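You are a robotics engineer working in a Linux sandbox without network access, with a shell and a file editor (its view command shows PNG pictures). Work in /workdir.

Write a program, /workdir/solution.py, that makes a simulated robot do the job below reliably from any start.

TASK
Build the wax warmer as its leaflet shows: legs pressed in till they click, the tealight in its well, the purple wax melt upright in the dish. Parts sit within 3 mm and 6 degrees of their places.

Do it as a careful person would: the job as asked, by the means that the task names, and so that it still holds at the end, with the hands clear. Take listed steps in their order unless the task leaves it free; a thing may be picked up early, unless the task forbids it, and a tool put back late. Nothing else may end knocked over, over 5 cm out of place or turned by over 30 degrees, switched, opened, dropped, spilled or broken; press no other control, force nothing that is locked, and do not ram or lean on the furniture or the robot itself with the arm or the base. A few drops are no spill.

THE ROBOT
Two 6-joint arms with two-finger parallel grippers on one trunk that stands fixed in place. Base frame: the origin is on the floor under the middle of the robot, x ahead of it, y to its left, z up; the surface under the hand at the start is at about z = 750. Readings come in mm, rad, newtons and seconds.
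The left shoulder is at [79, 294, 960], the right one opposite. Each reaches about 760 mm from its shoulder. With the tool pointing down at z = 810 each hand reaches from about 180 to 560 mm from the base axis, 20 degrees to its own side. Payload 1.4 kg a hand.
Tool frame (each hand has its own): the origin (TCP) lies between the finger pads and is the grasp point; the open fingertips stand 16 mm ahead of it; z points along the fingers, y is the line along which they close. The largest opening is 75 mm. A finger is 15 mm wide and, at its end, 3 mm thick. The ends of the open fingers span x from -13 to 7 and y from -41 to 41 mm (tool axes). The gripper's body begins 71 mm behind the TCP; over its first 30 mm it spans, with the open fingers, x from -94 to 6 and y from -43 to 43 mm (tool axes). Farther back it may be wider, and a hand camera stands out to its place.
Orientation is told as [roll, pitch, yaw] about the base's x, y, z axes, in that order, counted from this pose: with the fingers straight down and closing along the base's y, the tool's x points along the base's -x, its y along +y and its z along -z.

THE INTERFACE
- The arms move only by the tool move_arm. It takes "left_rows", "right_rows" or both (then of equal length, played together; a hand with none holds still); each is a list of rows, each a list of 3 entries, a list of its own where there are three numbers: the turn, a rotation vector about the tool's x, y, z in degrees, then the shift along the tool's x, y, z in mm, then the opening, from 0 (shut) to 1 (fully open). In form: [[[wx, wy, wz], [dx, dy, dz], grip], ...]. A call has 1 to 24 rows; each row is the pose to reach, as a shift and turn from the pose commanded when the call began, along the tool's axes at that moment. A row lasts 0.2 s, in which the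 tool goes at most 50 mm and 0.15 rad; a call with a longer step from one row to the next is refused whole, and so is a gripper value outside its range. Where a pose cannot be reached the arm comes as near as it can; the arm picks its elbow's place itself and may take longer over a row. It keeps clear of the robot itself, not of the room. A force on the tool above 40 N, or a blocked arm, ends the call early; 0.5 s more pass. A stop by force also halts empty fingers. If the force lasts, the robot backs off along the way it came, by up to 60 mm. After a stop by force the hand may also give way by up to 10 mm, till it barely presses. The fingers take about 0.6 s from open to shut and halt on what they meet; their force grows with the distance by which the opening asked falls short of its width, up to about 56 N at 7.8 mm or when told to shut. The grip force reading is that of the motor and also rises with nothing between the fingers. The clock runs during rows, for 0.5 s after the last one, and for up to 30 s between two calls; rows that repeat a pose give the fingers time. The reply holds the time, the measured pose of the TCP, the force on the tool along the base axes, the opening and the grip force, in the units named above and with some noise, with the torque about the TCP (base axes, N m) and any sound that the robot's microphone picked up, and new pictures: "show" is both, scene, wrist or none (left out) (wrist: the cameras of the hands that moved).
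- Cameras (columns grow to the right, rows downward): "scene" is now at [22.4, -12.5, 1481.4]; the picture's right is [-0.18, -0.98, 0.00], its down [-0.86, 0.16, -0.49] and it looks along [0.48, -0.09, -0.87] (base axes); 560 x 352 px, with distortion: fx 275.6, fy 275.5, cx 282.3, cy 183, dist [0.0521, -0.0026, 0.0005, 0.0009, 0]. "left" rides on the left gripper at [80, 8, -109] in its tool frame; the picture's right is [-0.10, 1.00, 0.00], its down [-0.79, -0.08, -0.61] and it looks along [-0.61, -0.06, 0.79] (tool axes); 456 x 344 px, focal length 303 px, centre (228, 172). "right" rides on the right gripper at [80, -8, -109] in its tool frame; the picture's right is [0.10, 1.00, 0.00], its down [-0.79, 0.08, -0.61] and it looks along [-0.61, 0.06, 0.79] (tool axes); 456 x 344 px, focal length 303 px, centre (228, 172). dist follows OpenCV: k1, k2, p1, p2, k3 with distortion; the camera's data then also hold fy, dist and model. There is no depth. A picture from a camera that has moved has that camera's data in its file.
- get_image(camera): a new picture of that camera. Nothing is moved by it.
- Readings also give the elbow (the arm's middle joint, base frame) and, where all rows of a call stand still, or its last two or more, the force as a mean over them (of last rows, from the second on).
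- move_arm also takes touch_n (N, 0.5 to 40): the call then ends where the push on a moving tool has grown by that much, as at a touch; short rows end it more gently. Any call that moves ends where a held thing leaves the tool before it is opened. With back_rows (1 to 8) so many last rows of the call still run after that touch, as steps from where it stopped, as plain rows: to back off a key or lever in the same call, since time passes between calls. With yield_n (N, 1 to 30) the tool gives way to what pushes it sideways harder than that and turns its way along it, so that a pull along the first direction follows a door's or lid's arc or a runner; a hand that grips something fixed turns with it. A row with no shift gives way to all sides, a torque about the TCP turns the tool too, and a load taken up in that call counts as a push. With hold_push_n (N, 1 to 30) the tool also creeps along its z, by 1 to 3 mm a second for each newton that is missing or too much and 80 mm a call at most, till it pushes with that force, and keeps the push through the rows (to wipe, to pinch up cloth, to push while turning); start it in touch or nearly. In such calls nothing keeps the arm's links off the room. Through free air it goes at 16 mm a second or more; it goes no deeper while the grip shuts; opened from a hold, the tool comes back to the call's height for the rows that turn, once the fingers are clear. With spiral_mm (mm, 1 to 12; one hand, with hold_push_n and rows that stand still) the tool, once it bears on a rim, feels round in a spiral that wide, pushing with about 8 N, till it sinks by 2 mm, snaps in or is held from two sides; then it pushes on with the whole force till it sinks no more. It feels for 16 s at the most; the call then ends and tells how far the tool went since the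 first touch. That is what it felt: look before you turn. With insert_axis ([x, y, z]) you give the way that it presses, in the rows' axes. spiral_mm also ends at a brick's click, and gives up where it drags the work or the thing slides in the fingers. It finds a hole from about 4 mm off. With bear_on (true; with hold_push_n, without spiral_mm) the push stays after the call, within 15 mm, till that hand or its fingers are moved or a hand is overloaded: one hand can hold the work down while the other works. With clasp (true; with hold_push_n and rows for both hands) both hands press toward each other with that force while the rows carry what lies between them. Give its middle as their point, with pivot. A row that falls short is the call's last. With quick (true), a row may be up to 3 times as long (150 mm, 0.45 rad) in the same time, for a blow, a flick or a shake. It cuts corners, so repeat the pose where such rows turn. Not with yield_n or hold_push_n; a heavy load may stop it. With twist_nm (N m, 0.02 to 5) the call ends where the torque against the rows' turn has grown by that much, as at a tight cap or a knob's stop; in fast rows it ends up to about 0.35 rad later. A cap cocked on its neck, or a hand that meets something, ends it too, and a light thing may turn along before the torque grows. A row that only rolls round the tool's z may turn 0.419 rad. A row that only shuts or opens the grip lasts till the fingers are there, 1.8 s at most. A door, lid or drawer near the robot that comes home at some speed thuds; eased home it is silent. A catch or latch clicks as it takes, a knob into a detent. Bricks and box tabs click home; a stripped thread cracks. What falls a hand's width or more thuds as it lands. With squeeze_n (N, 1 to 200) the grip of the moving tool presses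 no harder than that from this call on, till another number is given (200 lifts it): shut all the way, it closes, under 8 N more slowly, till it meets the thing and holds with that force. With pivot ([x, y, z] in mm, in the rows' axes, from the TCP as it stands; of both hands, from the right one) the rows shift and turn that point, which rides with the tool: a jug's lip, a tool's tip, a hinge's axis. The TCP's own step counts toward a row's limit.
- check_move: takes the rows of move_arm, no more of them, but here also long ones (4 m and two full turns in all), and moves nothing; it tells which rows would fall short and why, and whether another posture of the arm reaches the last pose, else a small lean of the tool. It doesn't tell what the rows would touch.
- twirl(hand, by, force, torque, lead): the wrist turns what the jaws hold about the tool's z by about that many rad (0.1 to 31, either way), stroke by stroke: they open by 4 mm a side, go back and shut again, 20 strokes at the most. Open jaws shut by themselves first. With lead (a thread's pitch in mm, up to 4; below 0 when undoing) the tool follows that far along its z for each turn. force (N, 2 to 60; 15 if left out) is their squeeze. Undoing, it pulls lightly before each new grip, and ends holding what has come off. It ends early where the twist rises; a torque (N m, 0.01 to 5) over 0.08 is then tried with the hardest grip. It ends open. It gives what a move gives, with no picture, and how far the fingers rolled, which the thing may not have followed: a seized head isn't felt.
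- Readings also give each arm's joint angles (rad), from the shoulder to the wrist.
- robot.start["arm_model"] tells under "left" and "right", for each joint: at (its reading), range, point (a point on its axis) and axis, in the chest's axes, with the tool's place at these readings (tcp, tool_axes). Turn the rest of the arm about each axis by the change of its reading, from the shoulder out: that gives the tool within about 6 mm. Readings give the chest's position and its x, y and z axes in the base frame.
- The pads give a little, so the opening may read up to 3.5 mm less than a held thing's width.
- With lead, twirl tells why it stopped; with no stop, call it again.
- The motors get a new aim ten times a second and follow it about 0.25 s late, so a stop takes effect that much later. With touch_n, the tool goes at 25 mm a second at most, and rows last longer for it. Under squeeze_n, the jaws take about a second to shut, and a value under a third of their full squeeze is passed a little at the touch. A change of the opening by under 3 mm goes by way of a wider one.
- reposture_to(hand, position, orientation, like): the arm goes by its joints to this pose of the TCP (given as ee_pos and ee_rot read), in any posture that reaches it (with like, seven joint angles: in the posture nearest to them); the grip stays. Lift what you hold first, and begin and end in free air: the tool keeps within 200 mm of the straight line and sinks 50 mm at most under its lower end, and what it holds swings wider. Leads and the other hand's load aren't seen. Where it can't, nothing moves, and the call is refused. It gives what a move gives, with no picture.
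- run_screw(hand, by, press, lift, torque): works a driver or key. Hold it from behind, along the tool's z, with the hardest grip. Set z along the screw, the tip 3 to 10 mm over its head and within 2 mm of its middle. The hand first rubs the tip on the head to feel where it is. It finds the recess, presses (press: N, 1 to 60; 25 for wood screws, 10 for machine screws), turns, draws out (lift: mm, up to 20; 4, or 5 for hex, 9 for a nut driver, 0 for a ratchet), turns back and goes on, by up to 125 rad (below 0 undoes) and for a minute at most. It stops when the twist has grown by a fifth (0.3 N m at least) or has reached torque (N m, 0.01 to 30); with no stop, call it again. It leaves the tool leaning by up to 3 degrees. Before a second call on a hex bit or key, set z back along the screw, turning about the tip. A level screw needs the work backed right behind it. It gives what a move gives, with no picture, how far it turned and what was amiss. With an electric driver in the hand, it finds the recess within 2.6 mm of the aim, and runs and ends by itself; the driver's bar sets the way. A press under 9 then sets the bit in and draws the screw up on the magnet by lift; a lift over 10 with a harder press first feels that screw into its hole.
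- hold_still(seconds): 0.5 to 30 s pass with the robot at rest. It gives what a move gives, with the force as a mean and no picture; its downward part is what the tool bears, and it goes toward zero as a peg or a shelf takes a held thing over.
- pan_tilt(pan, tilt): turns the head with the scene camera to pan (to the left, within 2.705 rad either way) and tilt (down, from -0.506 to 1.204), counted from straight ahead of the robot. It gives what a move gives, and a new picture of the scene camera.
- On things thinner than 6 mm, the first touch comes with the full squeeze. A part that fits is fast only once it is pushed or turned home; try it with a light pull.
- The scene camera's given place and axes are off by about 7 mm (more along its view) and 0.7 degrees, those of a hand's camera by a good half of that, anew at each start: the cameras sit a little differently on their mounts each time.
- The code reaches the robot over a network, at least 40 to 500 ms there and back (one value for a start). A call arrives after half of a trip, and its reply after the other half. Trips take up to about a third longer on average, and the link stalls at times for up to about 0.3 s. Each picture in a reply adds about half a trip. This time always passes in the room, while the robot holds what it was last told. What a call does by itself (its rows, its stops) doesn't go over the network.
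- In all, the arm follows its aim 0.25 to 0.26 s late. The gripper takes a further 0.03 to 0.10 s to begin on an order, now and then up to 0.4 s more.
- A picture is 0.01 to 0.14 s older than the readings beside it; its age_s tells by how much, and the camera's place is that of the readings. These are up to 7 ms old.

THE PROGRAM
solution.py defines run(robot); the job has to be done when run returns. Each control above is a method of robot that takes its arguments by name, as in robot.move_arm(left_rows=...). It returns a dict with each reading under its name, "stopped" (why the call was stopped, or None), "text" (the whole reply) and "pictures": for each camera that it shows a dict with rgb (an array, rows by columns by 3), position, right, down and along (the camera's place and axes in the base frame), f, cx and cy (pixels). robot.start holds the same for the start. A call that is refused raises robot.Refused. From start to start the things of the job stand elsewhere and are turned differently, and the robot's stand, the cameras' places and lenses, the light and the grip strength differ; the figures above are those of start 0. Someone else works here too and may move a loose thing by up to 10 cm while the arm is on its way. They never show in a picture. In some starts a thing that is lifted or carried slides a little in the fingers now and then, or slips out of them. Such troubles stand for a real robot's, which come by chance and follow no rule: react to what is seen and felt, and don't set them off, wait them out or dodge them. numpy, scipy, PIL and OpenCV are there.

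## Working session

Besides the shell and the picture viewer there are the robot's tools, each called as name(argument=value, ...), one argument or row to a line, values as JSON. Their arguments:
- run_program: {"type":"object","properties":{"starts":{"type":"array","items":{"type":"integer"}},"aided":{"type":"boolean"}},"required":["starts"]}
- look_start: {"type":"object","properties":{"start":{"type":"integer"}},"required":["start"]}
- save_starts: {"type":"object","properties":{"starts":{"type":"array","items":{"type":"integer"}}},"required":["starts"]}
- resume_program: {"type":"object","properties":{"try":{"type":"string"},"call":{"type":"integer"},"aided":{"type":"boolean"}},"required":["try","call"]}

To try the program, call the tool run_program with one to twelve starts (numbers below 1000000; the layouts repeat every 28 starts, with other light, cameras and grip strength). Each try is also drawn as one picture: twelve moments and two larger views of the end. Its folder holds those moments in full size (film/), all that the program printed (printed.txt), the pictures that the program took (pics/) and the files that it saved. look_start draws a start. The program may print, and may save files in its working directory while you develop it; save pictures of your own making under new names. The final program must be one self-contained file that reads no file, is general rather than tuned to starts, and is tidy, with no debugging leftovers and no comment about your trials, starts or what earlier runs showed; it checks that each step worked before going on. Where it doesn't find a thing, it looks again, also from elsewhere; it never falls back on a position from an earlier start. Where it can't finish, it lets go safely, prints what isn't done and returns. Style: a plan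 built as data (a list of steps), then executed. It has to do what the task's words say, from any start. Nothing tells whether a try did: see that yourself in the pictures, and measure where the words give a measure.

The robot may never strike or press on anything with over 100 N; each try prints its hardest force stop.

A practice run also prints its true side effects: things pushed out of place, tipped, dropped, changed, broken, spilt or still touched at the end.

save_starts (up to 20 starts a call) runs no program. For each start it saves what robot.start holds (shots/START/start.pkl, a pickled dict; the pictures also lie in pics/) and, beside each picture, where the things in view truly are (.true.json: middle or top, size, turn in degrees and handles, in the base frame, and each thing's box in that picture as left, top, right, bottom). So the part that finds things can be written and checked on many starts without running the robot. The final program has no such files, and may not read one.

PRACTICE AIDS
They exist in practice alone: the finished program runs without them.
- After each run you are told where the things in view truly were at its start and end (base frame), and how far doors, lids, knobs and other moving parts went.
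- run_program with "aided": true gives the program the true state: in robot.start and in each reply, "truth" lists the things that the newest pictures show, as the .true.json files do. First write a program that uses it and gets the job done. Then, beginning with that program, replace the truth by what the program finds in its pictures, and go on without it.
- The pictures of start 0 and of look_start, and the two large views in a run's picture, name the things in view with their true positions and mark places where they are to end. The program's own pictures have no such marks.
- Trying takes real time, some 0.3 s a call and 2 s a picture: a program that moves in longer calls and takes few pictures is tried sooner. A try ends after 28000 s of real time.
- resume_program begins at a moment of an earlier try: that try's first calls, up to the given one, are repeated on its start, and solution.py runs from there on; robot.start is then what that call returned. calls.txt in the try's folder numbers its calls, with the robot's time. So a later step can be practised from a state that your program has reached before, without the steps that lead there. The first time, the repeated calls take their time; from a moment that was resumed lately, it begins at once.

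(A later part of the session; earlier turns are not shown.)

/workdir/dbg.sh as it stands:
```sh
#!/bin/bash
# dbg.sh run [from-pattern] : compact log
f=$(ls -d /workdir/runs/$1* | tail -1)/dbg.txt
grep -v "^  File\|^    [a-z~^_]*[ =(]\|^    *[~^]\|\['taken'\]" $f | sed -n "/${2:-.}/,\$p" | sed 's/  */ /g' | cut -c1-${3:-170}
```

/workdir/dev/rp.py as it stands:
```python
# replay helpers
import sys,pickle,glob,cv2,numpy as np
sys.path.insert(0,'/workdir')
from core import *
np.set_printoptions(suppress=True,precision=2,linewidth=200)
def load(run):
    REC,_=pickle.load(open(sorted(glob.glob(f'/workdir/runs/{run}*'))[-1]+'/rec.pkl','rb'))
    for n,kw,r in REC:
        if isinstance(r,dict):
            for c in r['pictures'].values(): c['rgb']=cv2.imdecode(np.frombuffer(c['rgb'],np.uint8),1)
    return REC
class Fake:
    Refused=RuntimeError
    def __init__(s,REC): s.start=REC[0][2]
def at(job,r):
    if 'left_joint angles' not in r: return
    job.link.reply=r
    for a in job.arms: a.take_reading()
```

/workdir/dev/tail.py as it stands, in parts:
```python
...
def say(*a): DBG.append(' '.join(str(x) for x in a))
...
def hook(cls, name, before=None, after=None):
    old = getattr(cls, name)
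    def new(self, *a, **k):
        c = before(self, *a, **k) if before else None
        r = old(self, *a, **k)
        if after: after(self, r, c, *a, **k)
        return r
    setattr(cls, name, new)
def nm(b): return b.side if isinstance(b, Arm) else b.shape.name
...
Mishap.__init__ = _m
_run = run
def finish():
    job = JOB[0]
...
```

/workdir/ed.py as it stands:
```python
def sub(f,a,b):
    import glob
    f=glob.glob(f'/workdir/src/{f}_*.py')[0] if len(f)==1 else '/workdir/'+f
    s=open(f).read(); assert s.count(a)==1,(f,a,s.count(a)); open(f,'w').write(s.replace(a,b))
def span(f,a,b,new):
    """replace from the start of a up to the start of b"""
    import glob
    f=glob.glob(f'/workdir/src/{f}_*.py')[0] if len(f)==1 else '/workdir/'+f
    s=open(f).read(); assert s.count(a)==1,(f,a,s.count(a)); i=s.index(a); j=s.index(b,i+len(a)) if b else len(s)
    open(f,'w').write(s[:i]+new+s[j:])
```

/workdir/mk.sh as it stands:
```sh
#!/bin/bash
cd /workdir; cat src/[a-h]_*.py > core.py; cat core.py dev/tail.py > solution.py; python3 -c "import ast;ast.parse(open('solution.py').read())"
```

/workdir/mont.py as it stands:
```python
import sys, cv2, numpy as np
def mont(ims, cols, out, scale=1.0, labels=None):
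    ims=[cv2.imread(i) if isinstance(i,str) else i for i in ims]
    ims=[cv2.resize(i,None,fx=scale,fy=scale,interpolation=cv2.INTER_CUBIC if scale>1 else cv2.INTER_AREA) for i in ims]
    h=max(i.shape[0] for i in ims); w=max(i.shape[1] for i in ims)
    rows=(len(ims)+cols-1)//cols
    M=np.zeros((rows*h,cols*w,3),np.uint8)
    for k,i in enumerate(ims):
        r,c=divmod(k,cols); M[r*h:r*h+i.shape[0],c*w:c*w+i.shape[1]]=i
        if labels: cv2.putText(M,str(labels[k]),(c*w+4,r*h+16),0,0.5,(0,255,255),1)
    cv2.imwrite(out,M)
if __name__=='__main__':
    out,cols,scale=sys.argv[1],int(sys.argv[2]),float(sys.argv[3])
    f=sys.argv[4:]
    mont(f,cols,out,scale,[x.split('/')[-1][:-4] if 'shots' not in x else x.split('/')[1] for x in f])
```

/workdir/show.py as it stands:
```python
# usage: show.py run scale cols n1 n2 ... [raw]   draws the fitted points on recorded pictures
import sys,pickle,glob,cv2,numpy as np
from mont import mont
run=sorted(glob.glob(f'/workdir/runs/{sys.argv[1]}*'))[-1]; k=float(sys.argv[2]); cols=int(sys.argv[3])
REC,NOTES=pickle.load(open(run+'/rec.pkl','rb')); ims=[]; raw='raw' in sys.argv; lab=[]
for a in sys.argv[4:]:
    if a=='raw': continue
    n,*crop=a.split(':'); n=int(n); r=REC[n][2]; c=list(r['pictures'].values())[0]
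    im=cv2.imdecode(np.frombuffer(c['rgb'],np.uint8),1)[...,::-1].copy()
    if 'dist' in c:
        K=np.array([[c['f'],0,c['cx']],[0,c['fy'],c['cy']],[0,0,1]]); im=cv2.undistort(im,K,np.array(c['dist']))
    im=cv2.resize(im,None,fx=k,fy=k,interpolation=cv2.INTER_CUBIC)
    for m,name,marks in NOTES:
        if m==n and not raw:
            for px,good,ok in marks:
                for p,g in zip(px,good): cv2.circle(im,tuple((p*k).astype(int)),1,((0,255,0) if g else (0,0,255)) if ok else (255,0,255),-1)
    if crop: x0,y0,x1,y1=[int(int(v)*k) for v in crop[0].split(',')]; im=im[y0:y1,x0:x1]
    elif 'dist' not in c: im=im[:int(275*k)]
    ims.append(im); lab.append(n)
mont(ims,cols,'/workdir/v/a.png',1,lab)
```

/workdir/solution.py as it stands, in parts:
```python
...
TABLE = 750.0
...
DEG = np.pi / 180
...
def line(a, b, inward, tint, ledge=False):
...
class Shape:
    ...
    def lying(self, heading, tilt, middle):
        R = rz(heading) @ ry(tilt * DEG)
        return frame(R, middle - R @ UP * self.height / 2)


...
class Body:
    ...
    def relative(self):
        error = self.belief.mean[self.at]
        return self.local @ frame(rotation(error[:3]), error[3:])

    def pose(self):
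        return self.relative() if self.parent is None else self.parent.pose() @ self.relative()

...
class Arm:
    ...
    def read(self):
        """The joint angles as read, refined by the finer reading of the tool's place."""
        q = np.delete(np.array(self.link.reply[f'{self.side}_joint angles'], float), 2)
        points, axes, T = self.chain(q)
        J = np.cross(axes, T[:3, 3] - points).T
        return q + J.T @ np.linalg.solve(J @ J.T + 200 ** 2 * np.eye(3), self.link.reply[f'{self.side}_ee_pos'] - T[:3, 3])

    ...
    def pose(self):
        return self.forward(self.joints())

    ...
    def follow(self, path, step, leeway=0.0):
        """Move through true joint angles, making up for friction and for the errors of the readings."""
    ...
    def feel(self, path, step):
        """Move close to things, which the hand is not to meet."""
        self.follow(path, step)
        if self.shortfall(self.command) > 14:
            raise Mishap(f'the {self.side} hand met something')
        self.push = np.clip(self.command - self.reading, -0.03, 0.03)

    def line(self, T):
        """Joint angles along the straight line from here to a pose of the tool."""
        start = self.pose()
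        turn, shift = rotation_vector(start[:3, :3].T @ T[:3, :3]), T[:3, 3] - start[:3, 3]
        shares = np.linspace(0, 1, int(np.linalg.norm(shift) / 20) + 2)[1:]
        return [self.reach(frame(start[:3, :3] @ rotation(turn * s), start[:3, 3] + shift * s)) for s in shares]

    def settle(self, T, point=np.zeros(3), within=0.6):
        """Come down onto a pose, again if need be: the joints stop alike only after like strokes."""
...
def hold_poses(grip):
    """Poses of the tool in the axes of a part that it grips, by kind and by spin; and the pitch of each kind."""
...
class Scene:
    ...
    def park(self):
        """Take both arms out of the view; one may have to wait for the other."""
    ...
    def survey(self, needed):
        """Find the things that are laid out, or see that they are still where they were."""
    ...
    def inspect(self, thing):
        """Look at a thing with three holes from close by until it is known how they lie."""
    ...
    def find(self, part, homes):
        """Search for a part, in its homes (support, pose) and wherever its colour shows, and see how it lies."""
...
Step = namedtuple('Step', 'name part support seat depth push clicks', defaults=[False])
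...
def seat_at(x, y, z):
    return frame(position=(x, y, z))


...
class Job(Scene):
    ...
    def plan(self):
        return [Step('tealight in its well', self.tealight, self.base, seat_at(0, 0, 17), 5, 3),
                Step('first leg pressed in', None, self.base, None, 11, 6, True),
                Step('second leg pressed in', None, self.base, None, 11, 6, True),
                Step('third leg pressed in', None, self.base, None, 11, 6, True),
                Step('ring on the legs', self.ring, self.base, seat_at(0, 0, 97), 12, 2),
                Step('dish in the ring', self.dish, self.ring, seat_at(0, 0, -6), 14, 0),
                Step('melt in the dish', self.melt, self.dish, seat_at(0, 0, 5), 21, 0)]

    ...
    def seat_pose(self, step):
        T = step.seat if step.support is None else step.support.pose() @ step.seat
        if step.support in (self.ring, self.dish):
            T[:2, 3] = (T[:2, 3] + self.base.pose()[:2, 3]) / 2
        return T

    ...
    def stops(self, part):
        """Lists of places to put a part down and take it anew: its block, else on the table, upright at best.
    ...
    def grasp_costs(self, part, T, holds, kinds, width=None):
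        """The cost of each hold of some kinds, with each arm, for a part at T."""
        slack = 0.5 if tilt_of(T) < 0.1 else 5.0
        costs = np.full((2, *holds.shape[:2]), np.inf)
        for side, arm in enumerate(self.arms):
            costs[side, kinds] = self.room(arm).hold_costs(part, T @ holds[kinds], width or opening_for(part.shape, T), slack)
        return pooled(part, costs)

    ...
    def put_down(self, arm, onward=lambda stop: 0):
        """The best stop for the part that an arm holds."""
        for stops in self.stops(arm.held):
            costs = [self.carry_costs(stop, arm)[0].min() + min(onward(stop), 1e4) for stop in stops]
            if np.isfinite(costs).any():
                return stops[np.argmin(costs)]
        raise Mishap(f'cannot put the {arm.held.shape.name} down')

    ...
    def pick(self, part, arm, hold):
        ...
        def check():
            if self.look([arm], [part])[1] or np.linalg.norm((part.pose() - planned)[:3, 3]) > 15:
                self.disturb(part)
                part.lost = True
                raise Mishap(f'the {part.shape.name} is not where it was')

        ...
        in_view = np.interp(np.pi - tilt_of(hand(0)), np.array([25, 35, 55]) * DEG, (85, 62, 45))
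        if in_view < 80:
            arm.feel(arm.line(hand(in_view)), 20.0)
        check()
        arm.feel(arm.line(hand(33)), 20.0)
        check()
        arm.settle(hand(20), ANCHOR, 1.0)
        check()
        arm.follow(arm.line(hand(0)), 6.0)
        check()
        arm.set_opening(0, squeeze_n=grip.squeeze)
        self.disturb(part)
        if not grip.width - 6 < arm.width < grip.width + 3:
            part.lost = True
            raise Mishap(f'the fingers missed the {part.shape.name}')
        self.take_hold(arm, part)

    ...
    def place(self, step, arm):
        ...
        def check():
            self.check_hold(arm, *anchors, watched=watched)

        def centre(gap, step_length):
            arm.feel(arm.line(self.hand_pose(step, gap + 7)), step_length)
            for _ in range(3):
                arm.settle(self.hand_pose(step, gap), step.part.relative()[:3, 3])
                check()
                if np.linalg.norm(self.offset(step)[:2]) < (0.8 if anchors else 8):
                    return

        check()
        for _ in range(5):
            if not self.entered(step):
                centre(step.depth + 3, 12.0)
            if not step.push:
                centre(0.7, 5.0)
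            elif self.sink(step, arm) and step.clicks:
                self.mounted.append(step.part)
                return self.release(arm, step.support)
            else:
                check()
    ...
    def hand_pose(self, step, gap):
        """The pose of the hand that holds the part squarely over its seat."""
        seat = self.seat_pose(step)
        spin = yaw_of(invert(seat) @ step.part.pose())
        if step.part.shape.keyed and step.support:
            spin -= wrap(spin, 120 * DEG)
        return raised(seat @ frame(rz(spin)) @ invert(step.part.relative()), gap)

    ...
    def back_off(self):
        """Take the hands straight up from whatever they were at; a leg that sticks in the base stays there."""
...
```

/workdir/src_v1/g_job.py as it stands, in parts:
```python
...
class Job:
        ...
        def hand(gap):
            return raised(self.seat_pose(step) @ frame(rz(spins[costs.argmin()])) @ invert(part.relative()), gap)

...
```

```bash
cd /workdir; ./dbg.sh 026_start17 "GRASP ring" 200 | head -32; echo; ./dbg.sh 026_start7 "GRASP dish" 200 | sed -n '/^place/,$p' | head -62
```

```text
GRASP ring on the legs right pitch 25 h 18 head 57 q [1. 0.6 1.8 0.2 1.6 0. ] to [504.4 -79.9 846.7] cpu 72
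pick cpu 72
 #267 r n2 p [ 181.8 -520.6 1054.7] F [0 0 0] w 47.5 
 #268 r n24 p [358.6 -17.7 944.1] F [0 0 0] w 47.5 
 #269 r n8 p [278.4 66.9 863.3] F [0 0 0] w 47.5 
 pic #271 r ring(90 98 d4.2) ring(118 93 d0.3)
 #272 r n16 p [297.4 86.7 815.4] F [ 0 -1 0] w 47.5 
 pic #274 r ring(190 84 d2.3)
 #275 r n3 p [297.7 85.4 802.1] F [-1 0 0] w 47.5 
 #276 r n5 p [298.7 86.6 800.9] F [0 1 0] w 47.5 
 pic #278 r ring(210 80 d1.1)
 #279 r n5 p [298.5 88.6 790.8] F [-1 0 0] w 47.5 
 pic #281 r ring(202 82 d0.7)
 #282 r n2 p [297.6 91.2 790.2] F [0 0 4] w 0.0 
MISHAP the fingers missed the ring
back_off cpu 75
 #283 r n2 p [297.6 91.2 790.3] F [0 0 4] w 14.2 
 #284 r n8 p [298.3 91.9 863.1] F [0 0 0] w 14.2 
survey cpu 75
 #285 r n11 p [ 180.7 -80.2 1053.1] F [0 0 1] w 14.2 
 #286 r n24 p [ 197.4 -511.1 1054.2] F [ 0 1 -1] w 14.2 
 #287 r n1 p [ 185.2 -519. 1055.2] F [-1 1 -1] w 14.2 
 pic #288 s base(27 96 d0.0) leg b(15 100 d0.2) dish(39 100 d0.0) melt(15 100 d0.0)
find cpu 75
 pic #289 s [black 0.95]
identify at [315. 60.6 764.4] -83
 #290 l n2 p [ 193.8 519.3 1056.4] F [0 0 0] w 75.0 
 #291 l n24 p [276.9 82.6 883.3] F [ 0 -1 0] w 75.0 
 #292 l n2 p [271.4 87.1 848.4] F [-1 1 -1] w 75.0 
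 #293 r n2 p [ 185.1 -519.2 1055.3] F [-1 0 0] w 74.6 
 #294 r n24 p [212.7 -87.5 912.5] F [1 1 1] w 74.6 
 pic #296 l base(71 99 d3.2) leg b(25 88 d0.6) dish(51 84 d0.5) teali(22 100 d0.0) leg(36 97 d0.1) leg(37 84 d0.1) leg(32 97 d0.2) ring(156 96 d0.4)

place cpu 79
 #333 r n5 p [ 301.6 -338.5 830.6] F [ 2 0 -2] w 57.3 
 #334 r n24 p [ 518.8 0.7 1074.5] F [-2 -2 -2] w 57.3 
 #335 r n6 p [521.2 5.2 949.1] F [0 0 0] w 57.3 
 pic #337 r dish(168 90 d4.4)
 = off [-6. -5.9 54.1] tilt 0.5 in hand [ 8.2 0.4 28. ] -19.0
 #338 r n3 p [528.9 14.7 933.1] F [4 2 0] w 57.3 lag [ 1 -16 52 -23 2 1]
 #339 l n24 p [ 372.1 92.2 1006.9] F [-1 0 0] w 74.4 
 #340 l n2 p [398.4 72.8 989.9] F [0 0 1] w 74.4 
 pic #342 r base(15 100 d2.1) dish(171 92 d1.3)
 pic #343 l base(55 96 d1.3) dish(53 67 d3.5)
 = off [-1.3 0.5 35.4] tilt 0.7 in hand [ 8.9 0.4 26.9] -19.2
 #344 r n2 p [531.4 16.6 931.4] F [3 2 0] w 57.3 lag [ -1 -21 49 -27 -1 1]
 #345 r n4 p [536.1 14.6 923.9] F [0 0 0] w 57.3 lag [ -8 -18 54 -21 -2 0]
 #346 r n3 p [533.9 11.1 917.1] F [ 0 -1 0] w 57.3 lag [ -3 -17 39 -17 -1 0]
 #347 r n3 p [532.6 12.8 916. ] F [1 1 0] w 57.3 lag [ -4 -16 36 -11 -3 -3]
 #348 r n3 p [531.9 12. 919.2] F [1 0 0] w 57.3 lag [ -2 -19 56 -26 1 1]
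 pic #350 r base(17 94 d1.6) dish(172 88 d1.4)
 pic #351 l base(55 98 d0.2) dish(48 79 d1.9)
 = off [ 0.5 -0.5 21.4] tilt 0.1 in hand [ 9.8 0.3 25.5] -19.6
 #352 r n3 p [533.6 14.4 906.1] F [-2 -1 -1] w 57.3 lag [ -2 -22 49 -25 2 0]
 #353 r n5 p [531.4 13.7 898.1] F [-2 -1 0] w 57.3 lag [ -4 -8 44 -32 -1 -3]
 #354 r n7 p [533.7 13.9 901.5] F [0 0 1] w 57.3 lag [ -3 -1 40 -24 1 -5]
 #355 r n5 p [532.8 13.6 899.6] F [-2 1 1] w 57.3 lag [ -3 -2 50 -30 0 0]
 #356 r n7 p [532.1 13.4 898.8] F [0 0 1] w 57.4 lag [ -4 0 41 -31 -4 -5]
 pic #358 r base(11 91 d0.6) dish(173 91 d0.3)
 pic #359 l base(55 100 d0.3) dish(46 85 d0.3)
 = off [2.3 1.2 5.6] tilt 0.8 in hand [ 9.6 0.2 25.7] -19.5
 #360 r n5 p [532.5 13.7 898.1] F [0 1 4] w 57.4 lag [ -3 1 45 -32 3 1]
 #361 r n7 p [533. 13.2 898.3] F [0 1 5] w 57.4 lag [ -3 6 36 -24 -1 -2]
 #362 r n5 p [532.2 13.5 897.7] F [-1 0 1] w 57.2 lag [ -3 9 39 -23 2 2]
 #363 r n7 p [532.3 13. 897. ] F [-2 -2 1] w 57.2 lag [ 0 12 36 -19 6 -2]
 pic #365 r base(13 85 d0.3) dish(172 95 d0.1)
 pic #366 l base(55 100 d0.1) dish(46 89 d0.3)
 = off [2.2 1.3 5.1] tilt 0.7 in hand [ 9.7 0.2 25.8] -19.5
 #367 r n7 p [531.9 14.9 897.8] F [1 1 4] w 57.2 lag [ -5 4 64 -38 0 -4]
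 #368 r n6 p [532.6 13.6 897.6] F [0 1 3] w 57.2 lag [ -4 5 45 -32 0 -7]
 #369 r n7 p [531.8 14.1 897.4] F [-3 -2 2] w 57.2 lag [ -5 5 47 -34 1 -6]
 #370 r n7 p [532.2 14.5 897.7] F [-1 -1 3] w 57.6 lag [ -7 7 43 -28 0 -5]
 pic #372 r base(12 67 d0.5) dish(173 97 d0.1)
 pic #373 l base(55 98 d0.0) dish(45 85 d0.3)
 = off [2.4 1.2 5.1] tilt 0.4 in hand [ 9.7 0.2 25.9] -19.7
 #374 r n3 p [535.2 13.1 918.1] F [-3 -2 -1] w 57.6 lag [-4 -1 34 -9 -2 0]
 #375 r n4 p [528.6 11.2 906.6] F [2 1 0] w 57.6 lag [ -5 -17 35 -18 -5 0]
 #376 r n3 p [532.3 14.1 917. ] F [ 1 1 -1] w 57.6 lag [ -5 -11 41 -14 -2 -1]
 #377 r n3 p [531.3 12.7 914.8] F [-1 -1 0] w 57.6 lag [ -5 -14 52 -25 -3 -4]
 #378 r n3 p [533.1 13.7 910.2] F [ 2 0 -1] w 57.6 lag [ -5 -24 45 -19 -5 -6]
 pic #380 r base(17 88 d1.2) dish(173 94 d0.2)
 pic #381 l base(55 100 d0.4) dish(48 61 d0.6)
 = off [ 2.4 1.1 15.3] tilt 0.1 in hand [ 9.9 0.2 25.6] -19.9
 #382 r n4 p [532.4 12.9 916.1] F [-2 -2 -2] w 57.6 lag [ -4 -15 28 -9 -5 -4]
 #383 r n3 p [531. 12.3 911.9] F [3 2 0] w 57.6 lag [ -4 -21 41 -17 -3 -1]
 pic #385 r base(19 89 d0.2) dish(173 93 d0.2)
 pic #386 l base(55 100 d0.3) dish(47 68 d0.5)
 = off [-0.3 -0.1 16.9] tilt 0.4 in hand [10.1 0.2 25.4] -20.1
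 #387 r n2 p [532.2 14. 906.2] F [ 0 1 -1] w 57.6 lag [ -3 -21 43 -20 2 -1]
 #388 r n5 p [532.1 13.4 898.6] F [-3 -1 -2] w 57.6 lag [ -4 -2 35 -18 -3 -5]
 #389 r n5 p [531.8 13.7 898.9] F [0 0 3] w 57.2 lag [ -4 6 29 -11 -3 -5]
 #390 r n4 p [530.3 12.5 897.3] F [0 0 0] w 57.2 lag [ -3 9 36 -19 1 -3]
 #391 r n7 p [532.8 13.8 897.7] F [0 0 4] w 57.3 lag [ -4 4 50 -25 -3 -6]
 pic #393 r base(8 62 d0.0) dish(173 95 d0.1)
 pic #394 l base(55 100 d0.2) dish(47 90 d0.7)
```

```bash
cd /workdir; cat > dev/tr.py <<'EOF'
# tr.py RUN name from to : true poses of a thing at the pictures
import sys; sys.path.insert(0,'/workdir/dev')
import pickle,glob
REC,_=pickle.load(open(sorted(glob.glob(f'/workdir/runs/{sys.argv[1]}*'))[-1]+'/rec.pkl','rb'))
last=None
for i,(n,kw,r) in enumerate(REC):
    if int(sys.argv[3])<=i<=int(sys.argv[4]) and isinstance(r,dict):
        o=[(t['name'],t['centre'],t.get('yaw'),t.get('tilt')) for t in r.get('truth',[]) if any(k in t['name'] for k in sys.argv[2].split(','))]
        if o and o!=last: print(i,o); last=o
EOF
python3 dev/tr.py 026_start7 "warmer dish,dish ring" 335 400 | head -12; python3 dev/tr.py 026_start17 "dish ring" 260 300; python3 show.py 026_start17 1.5 2 278 281; cp v/a.png v/b.png; python3 show.py 026_start7 3 3 365:100,20,360,220 366:130,30,330,190 350:100,20,360,220;  python3 mont.py v/c.png 1 1 v/b.png v/a.png
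```

```text
335 [('dish ring', [527.0, -19.0, 851.0], -92.0, 0), ('warmer dish', [515.0, -29.0, 907.0], -175.0, 1)]
336 [('dish ring', [527.0, -19.0, 851.0], -92.0, 0), ('warmer dish', [517.0, -28.0, 910.0], -175.0, 1)]
338 [('dish ring', [527.0, -19.0, 851.0], -92.0, 0), ('warmer dish', [523.0, -20.0, 891.0], -175.0, 1)]
339 [('dish ring', [527.0, -19.0, 851.0], -92.0, 0), ('warmer dish', [522.0, -20.0, 890.0], -175.0, 1)]
344 [('dish ring', [527.0, -19.0, 851.0], -92.0, 0), ('warmer dish', [528.0, -16.0, 889.0], -174.0, 2)]
345 [('dish ring', [527.0, -19.0, 851.0], -92.0, 0), ('warmer dish', [533.0, -17.0, 882.0], -175.0, 2)]
346 [('dish ring', [527.0, -19.0, 851.0], -92.0, 0), ('warmer dish', [529.0, -19.0, 876.0], -175.0, 1)]
347 [('dish ring', [527.0, -19.0, 851.0], -92.0, 0), ('warmer dish', [528.0, -18.0, 875.0], -175.0, 1)]
348 [('dish ring', [527.0, -19.0, 851.0], -92.0, 0), ('warmer dish', [527.0, -19.0, 878.0], -174.0, 1)]
349 [('dish ring', [527.0, -19.0, 851.0], -92.0, 0), ('warmer dish', [526.0, -19.0, 875.0], -174.0, 1)]
352 [('dish ring', [527.0, -19.0, 851.0], -92.0, 0), ('warmer dish', [530.0, -17.0, 866.0], -175.0, 1)]
353 [('dish ring', [527.0, -18.0, 851.0], -93.0, 0), ('warmer dish', [528.0, -17.0, 860.0], -175.0, 1)]
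260 [('dish ring', [309.0, 57.0, 768.0], -84.0, 0)]
283 [('dish ring', [309.0, 56.0, 768.0], -84.0, 0)]
```

View /workdir/v/c.png

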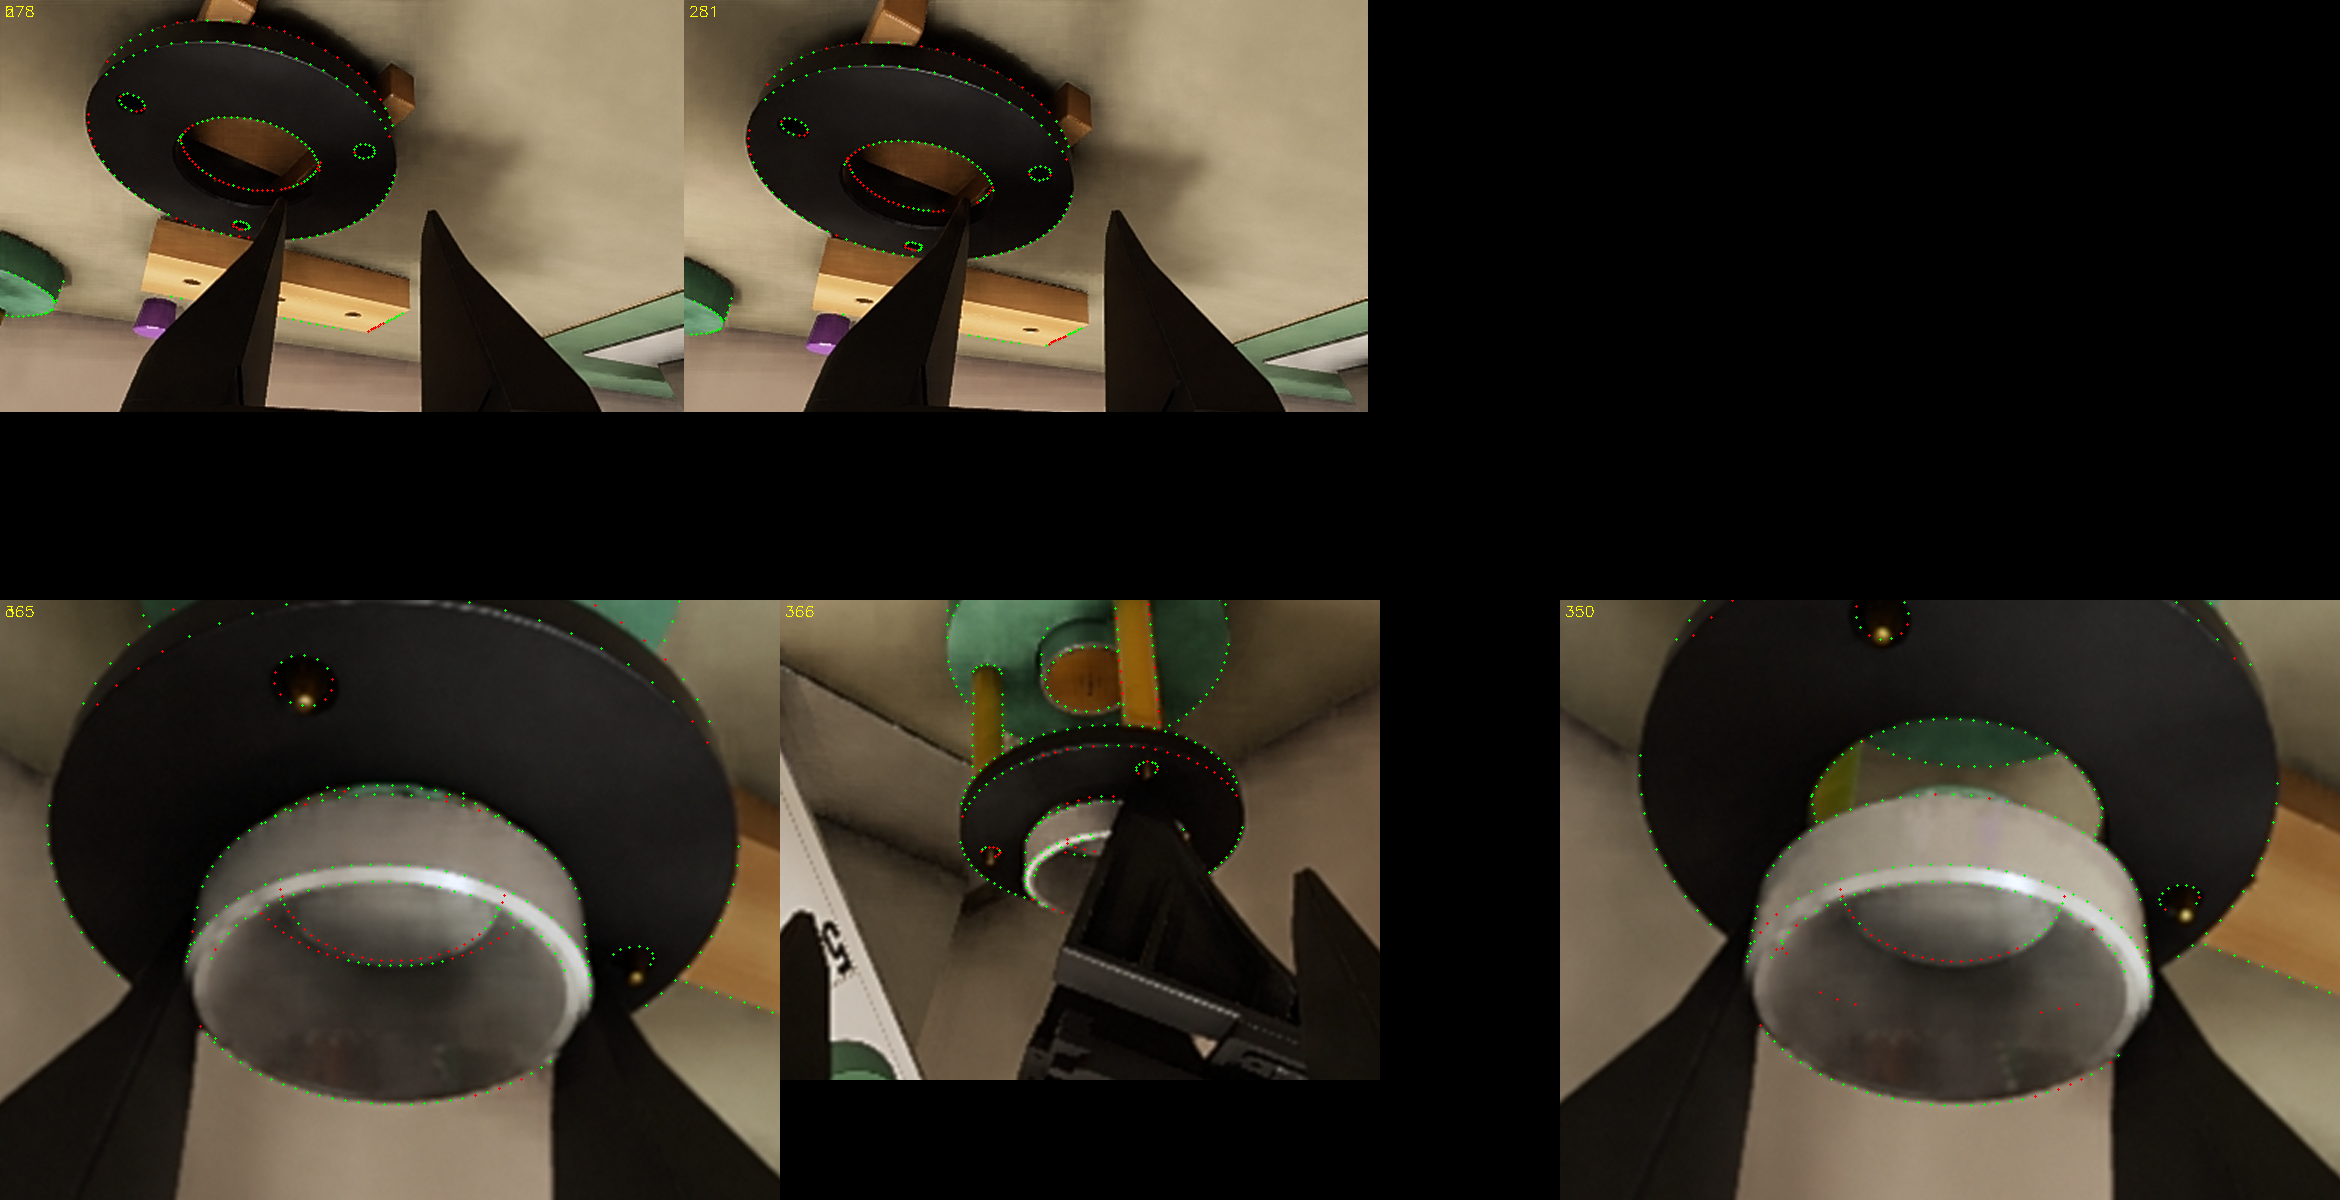

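```bash
cd /workdir; python3 dev/tr.py 026_start7 "warmer dish" 352 400 | head -14; cat > /tmp/f.py <<'EOF'
import sys; sys.path.insert(0,'/workdir/dev')
from rp import *
REC=load('026_start17')
for i in (272,275,276,279,282):
    n,kw,r=REC[i]; print(i,np.array(kw['right_rows'][-1][0]),np.array(kw['right_rows'][-1][1]),r['right_ee_pos'],r['right_ee_rot'],r['right_force'],r['right_moment'],r['right_joint angles'])
print(REC[279][2]['text'][:600])
EOF
python3 /tmp/f.py; ./dbg.sh 026_start17 "GRASP ring" 200 | grep -A14 "GRASP ring" | tail -15; ./dbg.sh 026_start7 "GRASP dish" 200 | grep "= off\|MISH" | tr '\n' ' ' | sed 's/in hand[^=]*//g' | cut -c1-1800
```

```text
352 [('warmer dish', [530.0, -17.0, 866.0], -175.0, 1)]
353 [('warmer dish', [528.0, -17.0, 860.0], -175.0, 1)]
354 [('warmer dish', [530.0, -16.0, 862.0], -175.0, 1)]
355 [('warmer dish', [529.0, -17.0, 861.0], -174.0, 1)]
356 [('warmer dish', [528.0, -17.0, 859.0], -175.0, 1)]
360 [('warmer dish', [528.0, -17.0, 859.0], -175.0, 0)]
361 [('warmer dish', [529.0, -17.0, 859.0], -175.0, 1)]
362 [('warmer dish', [528.0, -17.0, 859.0], -175.0, 1)]
367 [('warmer dish', [528.0, -16.0, 859.0], -175.0, 1)]
368 [('warmer dish', [528.0, -17.0, 859.0], -175.0, 1)]
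369 [('warmer dish', [528.0, -16.0, 859.0], -175.0, 1)]
370 [('warmer dish', [529.0, -16.0, 859.0], -175.0, 1)]
374 [('warmer dish', [530.0, -17.0, 878.0], -175.0, 1)]
375 [('warmer dish', [524.0, -20.0, 867.0], -175.0, 1)]
272 [16.73 -0.26 36.38] [-7.92 -7.18 52.83] [297.4, 86.7, 815.4] [-0.007, -0.396, 0.308] [-0.1, -1.2, 0.3] [0.02, -0.03, 0.01] [1.058, 0.688, 0.0, 1.562, 0.6, 1.843, 0.712]
275 [-0.34  0.26  0.55] [ 5.49 -3.17 14.69] [297.7, 85.4, 802.1] [0.007, -0.394, 0.29] [-0.6, 0.5, 0.0] [0.01, -0.03, -0.02] [1.052, 0.703, 0.0, 1.595, 0.546, 1.834, 0.723]
276 [ 0.25 -0.24 -0.37] [-0.93  0.88 -0.04] [298.7, 86.6, 800.9] [-0.002, -0.399, 0.293] [-0.4, 0.6, 0.1] [-0.01, 0.05, 0.01] [1.056, 0.71, 0.0, 1.588, 0.548, 1.845, 0.723]
279 [-0.05  0.13 -0.04] [ 6.72 -0.66 16.82] [298.5, 88.6, 790.8] [0.014, -0.393, 0.292] [-0.6, 0.3, 0.2] [-0.01, 0.0, -0.02] [1.051, 0.731, 0.0, 1.595, 0.513, 1.827, 0.717]
282 [0. 0. 0.] [0. 0. 0.] [297.6, 91.2, 790.2] [0.028, -0.389, 0.293] [-0.2, -0.1, 4.0] [-0.2, 0.54, -0.04] [1.051, 0.733, 0.0, 1.597, 0.503, 1.813, 0.714]
time_s: 538.3
left_ee_pos: [194.0, 519.2, 1056.6]
left_ee_rot: [-0.037, -0.281, 1.045]
left_force: [-0.4, -1.2, 0.5]
left_moment: [0.02, 0.03, 0.01]
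left_gripper_width: 25.7
left_finger_force: 0.0
left_joint angles: [-1.045, -0.105, 0.0, 1.606, 1.36, 1.534, 0.0]
left_elbow: [56.1, 294.4, 1222.6]
right_ee_pos: [298.5, 88.6, 790.8]
right_ee_rot: [0.014, -0.393, 0.292]
right_force: [-0.6, 0.3, 0.2]
right_moment: [-0.01, 0.0, -0.02]
right_gripper_width: 47.5
right_finger_force: 0.0
right_joint angles: [1.051, 0.731, 0.0, 1.595, 0.513, 1.827, 0.717]
right_elbow: [156.3, -130.3, 1157.1]
right joints
GRASP ring on the legs left pitch 35 h 18 head -44 q [ 0.6 0.3 2.5 -0.2 1.5 -0.1] to [504.5 -79.9 846.6] cpu 93
pick cpu 93
 #308 l n2 p [ 192.3 519.5 1055.1] F [0 0 0] w 48.2 
 #309 l n24 p [344.2 73.5 961.3] F [0 1 1] w 48.2 
 #310 l n5 p [331.4 82.2 864.7] F [ 1 -1 0] w 48.2 
 #311 l n2 p [328.6 84.9 842.9] F [1 0 0] w 48.2 
 pic #313 l ring(147 90 d1.3)
 #314 l n2 p [331.7 85.8 814.5] F [0 0 1] w 48.2 
 pic #316 l ring(205 87 d0.5)
 #317 l n2 p [333.1 87.2 801.6] F [0 0 1] w 48.2 
 #318 l n5 p [333. 87. 801.6] F [ 0 -1 1] w 48.2 
 #319 l n5 p [331.6 86.7 801.2] F [1 0 0] w 48.2 
 pic #321 l ring(211 79 d1.3)
 #322 l n5 p [332.9 86.4 781.1] F [0 0 0] w 48.2 
 pic #324 l ring(195 72 d0.6)
 = off [-6. -5.9 54.1] tilt 0.5 = off [-1.3 0.5 35.4] tilt 0.7 = off [ 0.5 -0.5 21.4] tilt 0.1 = off [2.3 1.2 5.6] tilt 0.8 = off [2.2 1.3 5.1] tilt 0.7 = off [2.4 1.2 5.1] tilt 0.4 = off [ 2.4 1.1 15.3] tilt 0.1 = off [-0.3 -0.1 16.9] tilt 0.4 = off [2.4 1.3 5. ] tilt 0.6 = off [2.2 1.5 5.1] tilt 1.0 = off [2.2 1.6 4.8] tilt 0.5 = off [-1.1 -0.2 14.8] tilt 0.6 = off [-0.9 -0.2 18.2] tilt 0.1 = off [ 2.2 1.1 21.2] tilt 0.4 = off [1.3 0.8 5.3] tilt 0.9 = off [2.5 1.3 5.5] tilt 0.8 = off [2.8 1.5 5. ] tilt 1.0 = off [ 2.2 1.8 16.3] tilt 0.2 = off [ 1.9 -0.5 19.1] tilt 0.3 = off [ 3.6 3.2 21.1] tilt 0.9 = off [2.1 1.5 5.6] tilt 0.7 = off [2.2 1.5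 5.2] tilt 0.8 = off [2.7 1.3 5.5] tilt 0.8 = off [-0. -0.5 18.4] tilt 0.2 = off [1.5 1.3 5.4] tilt 0.8 = off [2.6 1.4 5.9] tilt 1.0 = off [2.5 1.1 5.6] tilt 0.5 = off [-7.2 -3.5 44.8] tilt 0.6 = off [-5.1 -1.5 23.9] tilt 0.6 = off [0.4 0.3 7.7] tilt 0.4 = off [-0.3 -0.4 1.3] tilt 0.2 = off [ 1.8 -1.9 0.5] tilt 0.1  = off [ 1.8 -1.8 0.6] tilt 0.2  = off [ 1.7 -1.8 0.6] tilt 0.2  = off [ 1.6 -1.8 0.6] tilt 0.2  = off [-3.8 0.4 49.4] tilt 1.2 = off [ 0.4 -0.3 37.6] tilt 0.2 = off [ 1.4 0.2 16.8] tilt 0.2 = off [-1.4 -0.5 15.2] tilt 0.3 = off [-0.2 1.6 16.4] tilt 0.2 = off [-0.2 -0.2 0.5] tilt 0.2 = off [0.7 0.1 0.4] tilt 1.0  = off [-1.7 1. 59.7] tilt 3.2 = off [-4.2 0.8 34.9] tilt 0.2 = off [-4.7 3.5 17. ] tilt 1.1 = off [-3.1 2.1 18.2] tilt 0.6 = off [-1. 2.9 21. ] tilt 0.9 = off [-2.9 1.4 -0.8] tilt 0.4 = off [-0.2 -0.1 -0.8] tilt 0.8 = off [-0.3 -0. -1.1] tilt 0.9 
```

```bash
cd /workdir; python3 - <<'EOF'
import sys; sys.path.insert(0,'/workdir')
from ed import *
sub('h',"""        arm.follow(arm.line(hand(0)), 6.0)
        check()
""","""        for _ in range(3):
            arm.feel(arm.line(hand(0)), 6.0)
            check()
            if np.linalg.norm((arm.pose() - hand(0))[:3, 3]) < 3.5:
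                break
""")
sub('h',"seat_at(0, 0, -6), 14, 0)","seat_at(0, 0, -6), 6, 0)")
span('h',"        def centre(gap, step_length):","        check()\n        for _ in range(5)",'''        def centre(gap, stride):
            """Bring the part to a height over its seat, until it is in line with it or has caught on an edge."""
            if abs(self.offset(step)[2] - gap - 7) > 4:
                arm.feel(arm.line(self.hand_pose(step, gap + 7)), stride)
            for _ in range(3):
                arm.settle(self.hand_pose(step, gap), step.part.relative()[:3, 3])
                check()
                offset = self.offset(step)
                if np.linalg.norm(offset[:2]) < (0.8 if anchors else 8) or (gap < 1 and offset[2] > 4):
                    return

''')
sub('dev/tail.py',"_run = run\n",'''INJECT = []
def _tip(job, part, tilts):
    """Put a part on the table at the given tilts, one after the other, and forget where it is."""
    holds, pitches = hold_poses(part.shape.grip)
    for tilt, middle in tilts:
        for attempt in range(4):
            try:
                if attempt: job.back_off()
                job.survey([job.base])
                if not part.known: job.find(part, [])
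                if isinstance(part.parent, Arm):
                    arm = part.parent; job.place(job.put_down(arm), arm); part.lost = True; job.find(part, [])
                job.park(); job.inspect(part)
                spots = []
                for s in [st for sts in job.stops(part) for st in sts if st.support is None][:4]: spots.append(s.seat[:2, 3])
                moves = [Step('tip', part, None, part.shape.lying(h*DEG, tilt, [*sp, TABLE + middle]), 4, 0) for sp in spots[:3] for h in range(0, 360 if tilt else 1, 30)]
                picks = job.grasp_costs(part, part.pose(), holds, np.ones(len(holds), bool)); possible = np.isfinite(picks).any((0, 2, 3))
                totals = np.array([picks + job.grasp_costs(part, job.seat_pose(m), holds, possible).min(2)[:, :, None] for m in moves]).reshape(-1, 2, *holds.shape[:2])
                if not np.isfinite(totals).any(): say('INJECT impossible', nm(part), tilt); return
                m, side, kind, spin = np.unravel_index(totals.argmin(), totals.shape)
                say('INJECT', nm(part), tilt, 'pitch', pitches[kind], side)
                job.pick(part, job.arms[side], holds[kind, spin]); job.place(moves[m], job.arms[side]); part.lost = True
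                break
            except Mishap: pass
def _inject(self, r, c):
    while INJECT:
        name, tilts = INJECT.pop(0)
        _tip(self, self.legs[1] if name == 'leg' else getattr(self, name), tilts)
    say('INJECTED')
hook(Job, 'prepare', after=_inject)
_run = run
''')
EOF
cat > inj.sh <<'EOF'
#!/bin/bash
# inj.sh 'python list' : build solution.py with injected faults
cd /workdir; ./mk.sh; python3 - "$1" <<'PY'
import sys
s=open('solution.py').read().replace('INJECT = []\n','INJECT = %s\n'%sys.argv[1]); open('solution.py','w').write(s)
PY
EOF
chmod +x inj.sh; ./inj.sh "[('melt',[(65,18.5),(145,18.5)]),('ring',[(0,4)]),('leg',[(70,23)])]"
```

```text
(no output)
```

run_program(
  starts=[0,9],
  aided=true,
)

```text
start 0: the program ran to its end; ended at 2417 s after 1296 calls; force stops 0; side effects: none; picture: runs/027_start0/film.png
truly, at the start (base frame, mm): warmer base middle [543.0, 8.0, 761.0], turned -145.0 degrees; beeswax tealight middle [374.0, -13.0, 758.0], turned 112.0 degrees; dish ring middle [370.0, 161.0, 768.0], turned -54.0 degrees; warmer dish middle [356.0, -364.0, 763.0], turned -20.0 degrees; wax melt middle [328.0, -123.0, 762.0], turned -17.0 degrees; warmer leg middle [520.0, 250.0, 810.0], turned 82.0 degrees; warmer leg middle [514.0, 201.0, 810.0], turned 82.0 degrees; warmer leg middle [507.0, 151.0, 810.0], turned 82.0 degrees; ring rest middle [370.0, 161.0, 757.0], turned -74.0 degrees; leg block middle [514.0, 201.0, 761.0], turned -98.0 degrees; wax warmer leaflet middle [523.0, -305.0, 883.0], turned -90.0 degrees
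truly, at the end (base frame, mm): warmer base middle [544.0, 8.0, 761.0], turned -145.0 degrees; beeswax tealight middle [544.0, 8.0, 775.0], turned 116.0 degrees; dish ring middle [544.0, 8.0, 851.0], turned -25.0 degrees; warmer dish middle [544.0, 8.0, 854.0], turned 14.0 degrees; wax melt middle [543.0, 8.0, 858.0], turned 53.0 degrees; warmer leg middle [503.0, 4.0, 810.0], turned 54.0 degrees; warmer leg middle [561.0, 45.0, 810.0], turned 75.0 degrees; wick pin middle [229.0, 571.0, 807.0], turned 90.0 degrees; pin block middle [230.0, 570.0, 767.0], turned -90.0 degrees; mould tube middle [262.0, -777.0, 809.0], turned 90.0 degrees; mould tube middle [318.0, -777.0, 809.0], turned 90.0 degrees; ball mould leaflet middle [439.0, 710.0, 883.0], turned -90.0 degrees; mould tube middle [262.0, -833.0, 809.0], turned 90.0 degrees; mould tube middle [318.0, -833.0, 809.0], turned 90.0 degrees; tube block middle [290.0, -805.0, 761.0], turned -90.0 degrees; thumb nut middle [170.0, -830.0, 758.0], turned 90.0 degrees
the left arm was stopped in row 22 (left hand): the held thing left the tool; the commanded pose is now the measured one; trying again
the melt does not go into its place; trying again
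the melt does not go into its place; trying again
the melt does not go into its place; trying again
the left arm was stopped in row 13 (left hand): the held thing left the tool; the commanded pose is now the measured one; trying again
the left arm was stopped in row 13 (left hand): the held thing left the tool; the commanded pose is now the measured one; trying again

start 9: the program ran to its end; ended at 3035 s after 1086 calls; force stops 0; side effects: none; picture: runs/027_start9/film.png
truly, at the start (base frame, mm): warmer base middle [468.0, -224.0, 761.0], turned 87.0 degrees; beeswax tealight middle [329.0, -125.0, 758.0], turned -131.0 degrees; dish ring middle [478.0, -54.0, 768.0], turned -105.0 degrees; warmer dish middle [364.0, -437.0, 763.0], turned -65.0 degrees; wax melt middle [437.0, -321.0, 762.0], turned 167.0 degrees; warmer leg middle [599.0, -86.0, 810.0], turned 85.0 degrees; warmer leg middle [594.0, -136.0, 810.0], turned 85.0 degrees; warmer leg middle [590.0, -186.0, 810.0], turned 85.0 degrees; ring rest middle [478.0, -54.0, 757.0], turned -125.0 degrees; wick pin middle [279.0, 371.0, 807.0], turned 90.0 degrees; pin block middle [280.0, 370.0, 767.0], turned -90.0 degrees; leg block middle [594.0, -136.0, 761.0], turned -95.0 degrees; wax warmer leaflet middle [592.0, -507.0, 883.0], turned -89.0 degrees
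truly, at the end (base frame, mm): warmer base middle [468.0, -224.0, 761.0], turned 87.0 degrees; beeswax tealight middle [467.0, -224.0, 775.0], turned -152.0 degrees; dish ring middle [351.0, -309.0, 754.0], turned -134.0 degrees; warmer dish middle [364.0, -437.0, 763.0], turned -65.0 degrees; wax melt middle [359.0, -306.0, 762.0], turned 120.0 degrees; warmer leg middle [598.0, -87.0, 810.0], turned 84.0 degrees; warmer leg middle [327.0, 97.0, 756.0], turned 61.0 degrees; warmer leg middle [589.0, -186.0, 810.0], turned 85.0 degrees; wick pin middle [279.0, 371.0, 807.0], turned 90.0 degrees; pin block middle [280.0, 370.0, 767.0], turned -90.0 degrees; ball mould leaflet middle [489.0, 510.0, 883.0], turned -90.0 degrees
cannot find the leg; trying again
cannot find the leg; trying again
cannot find the leg; trying again
cannot find the leg; trying again
cannot find the leg; trying again
cannot find the leg; trying again
cannot find the leg; trying again
giving up: cannot find the leg
not done: first leg pressed in; second leg pressed in; third leg pressed in; ring on the legs; dish in the ring; melt in the dish
```

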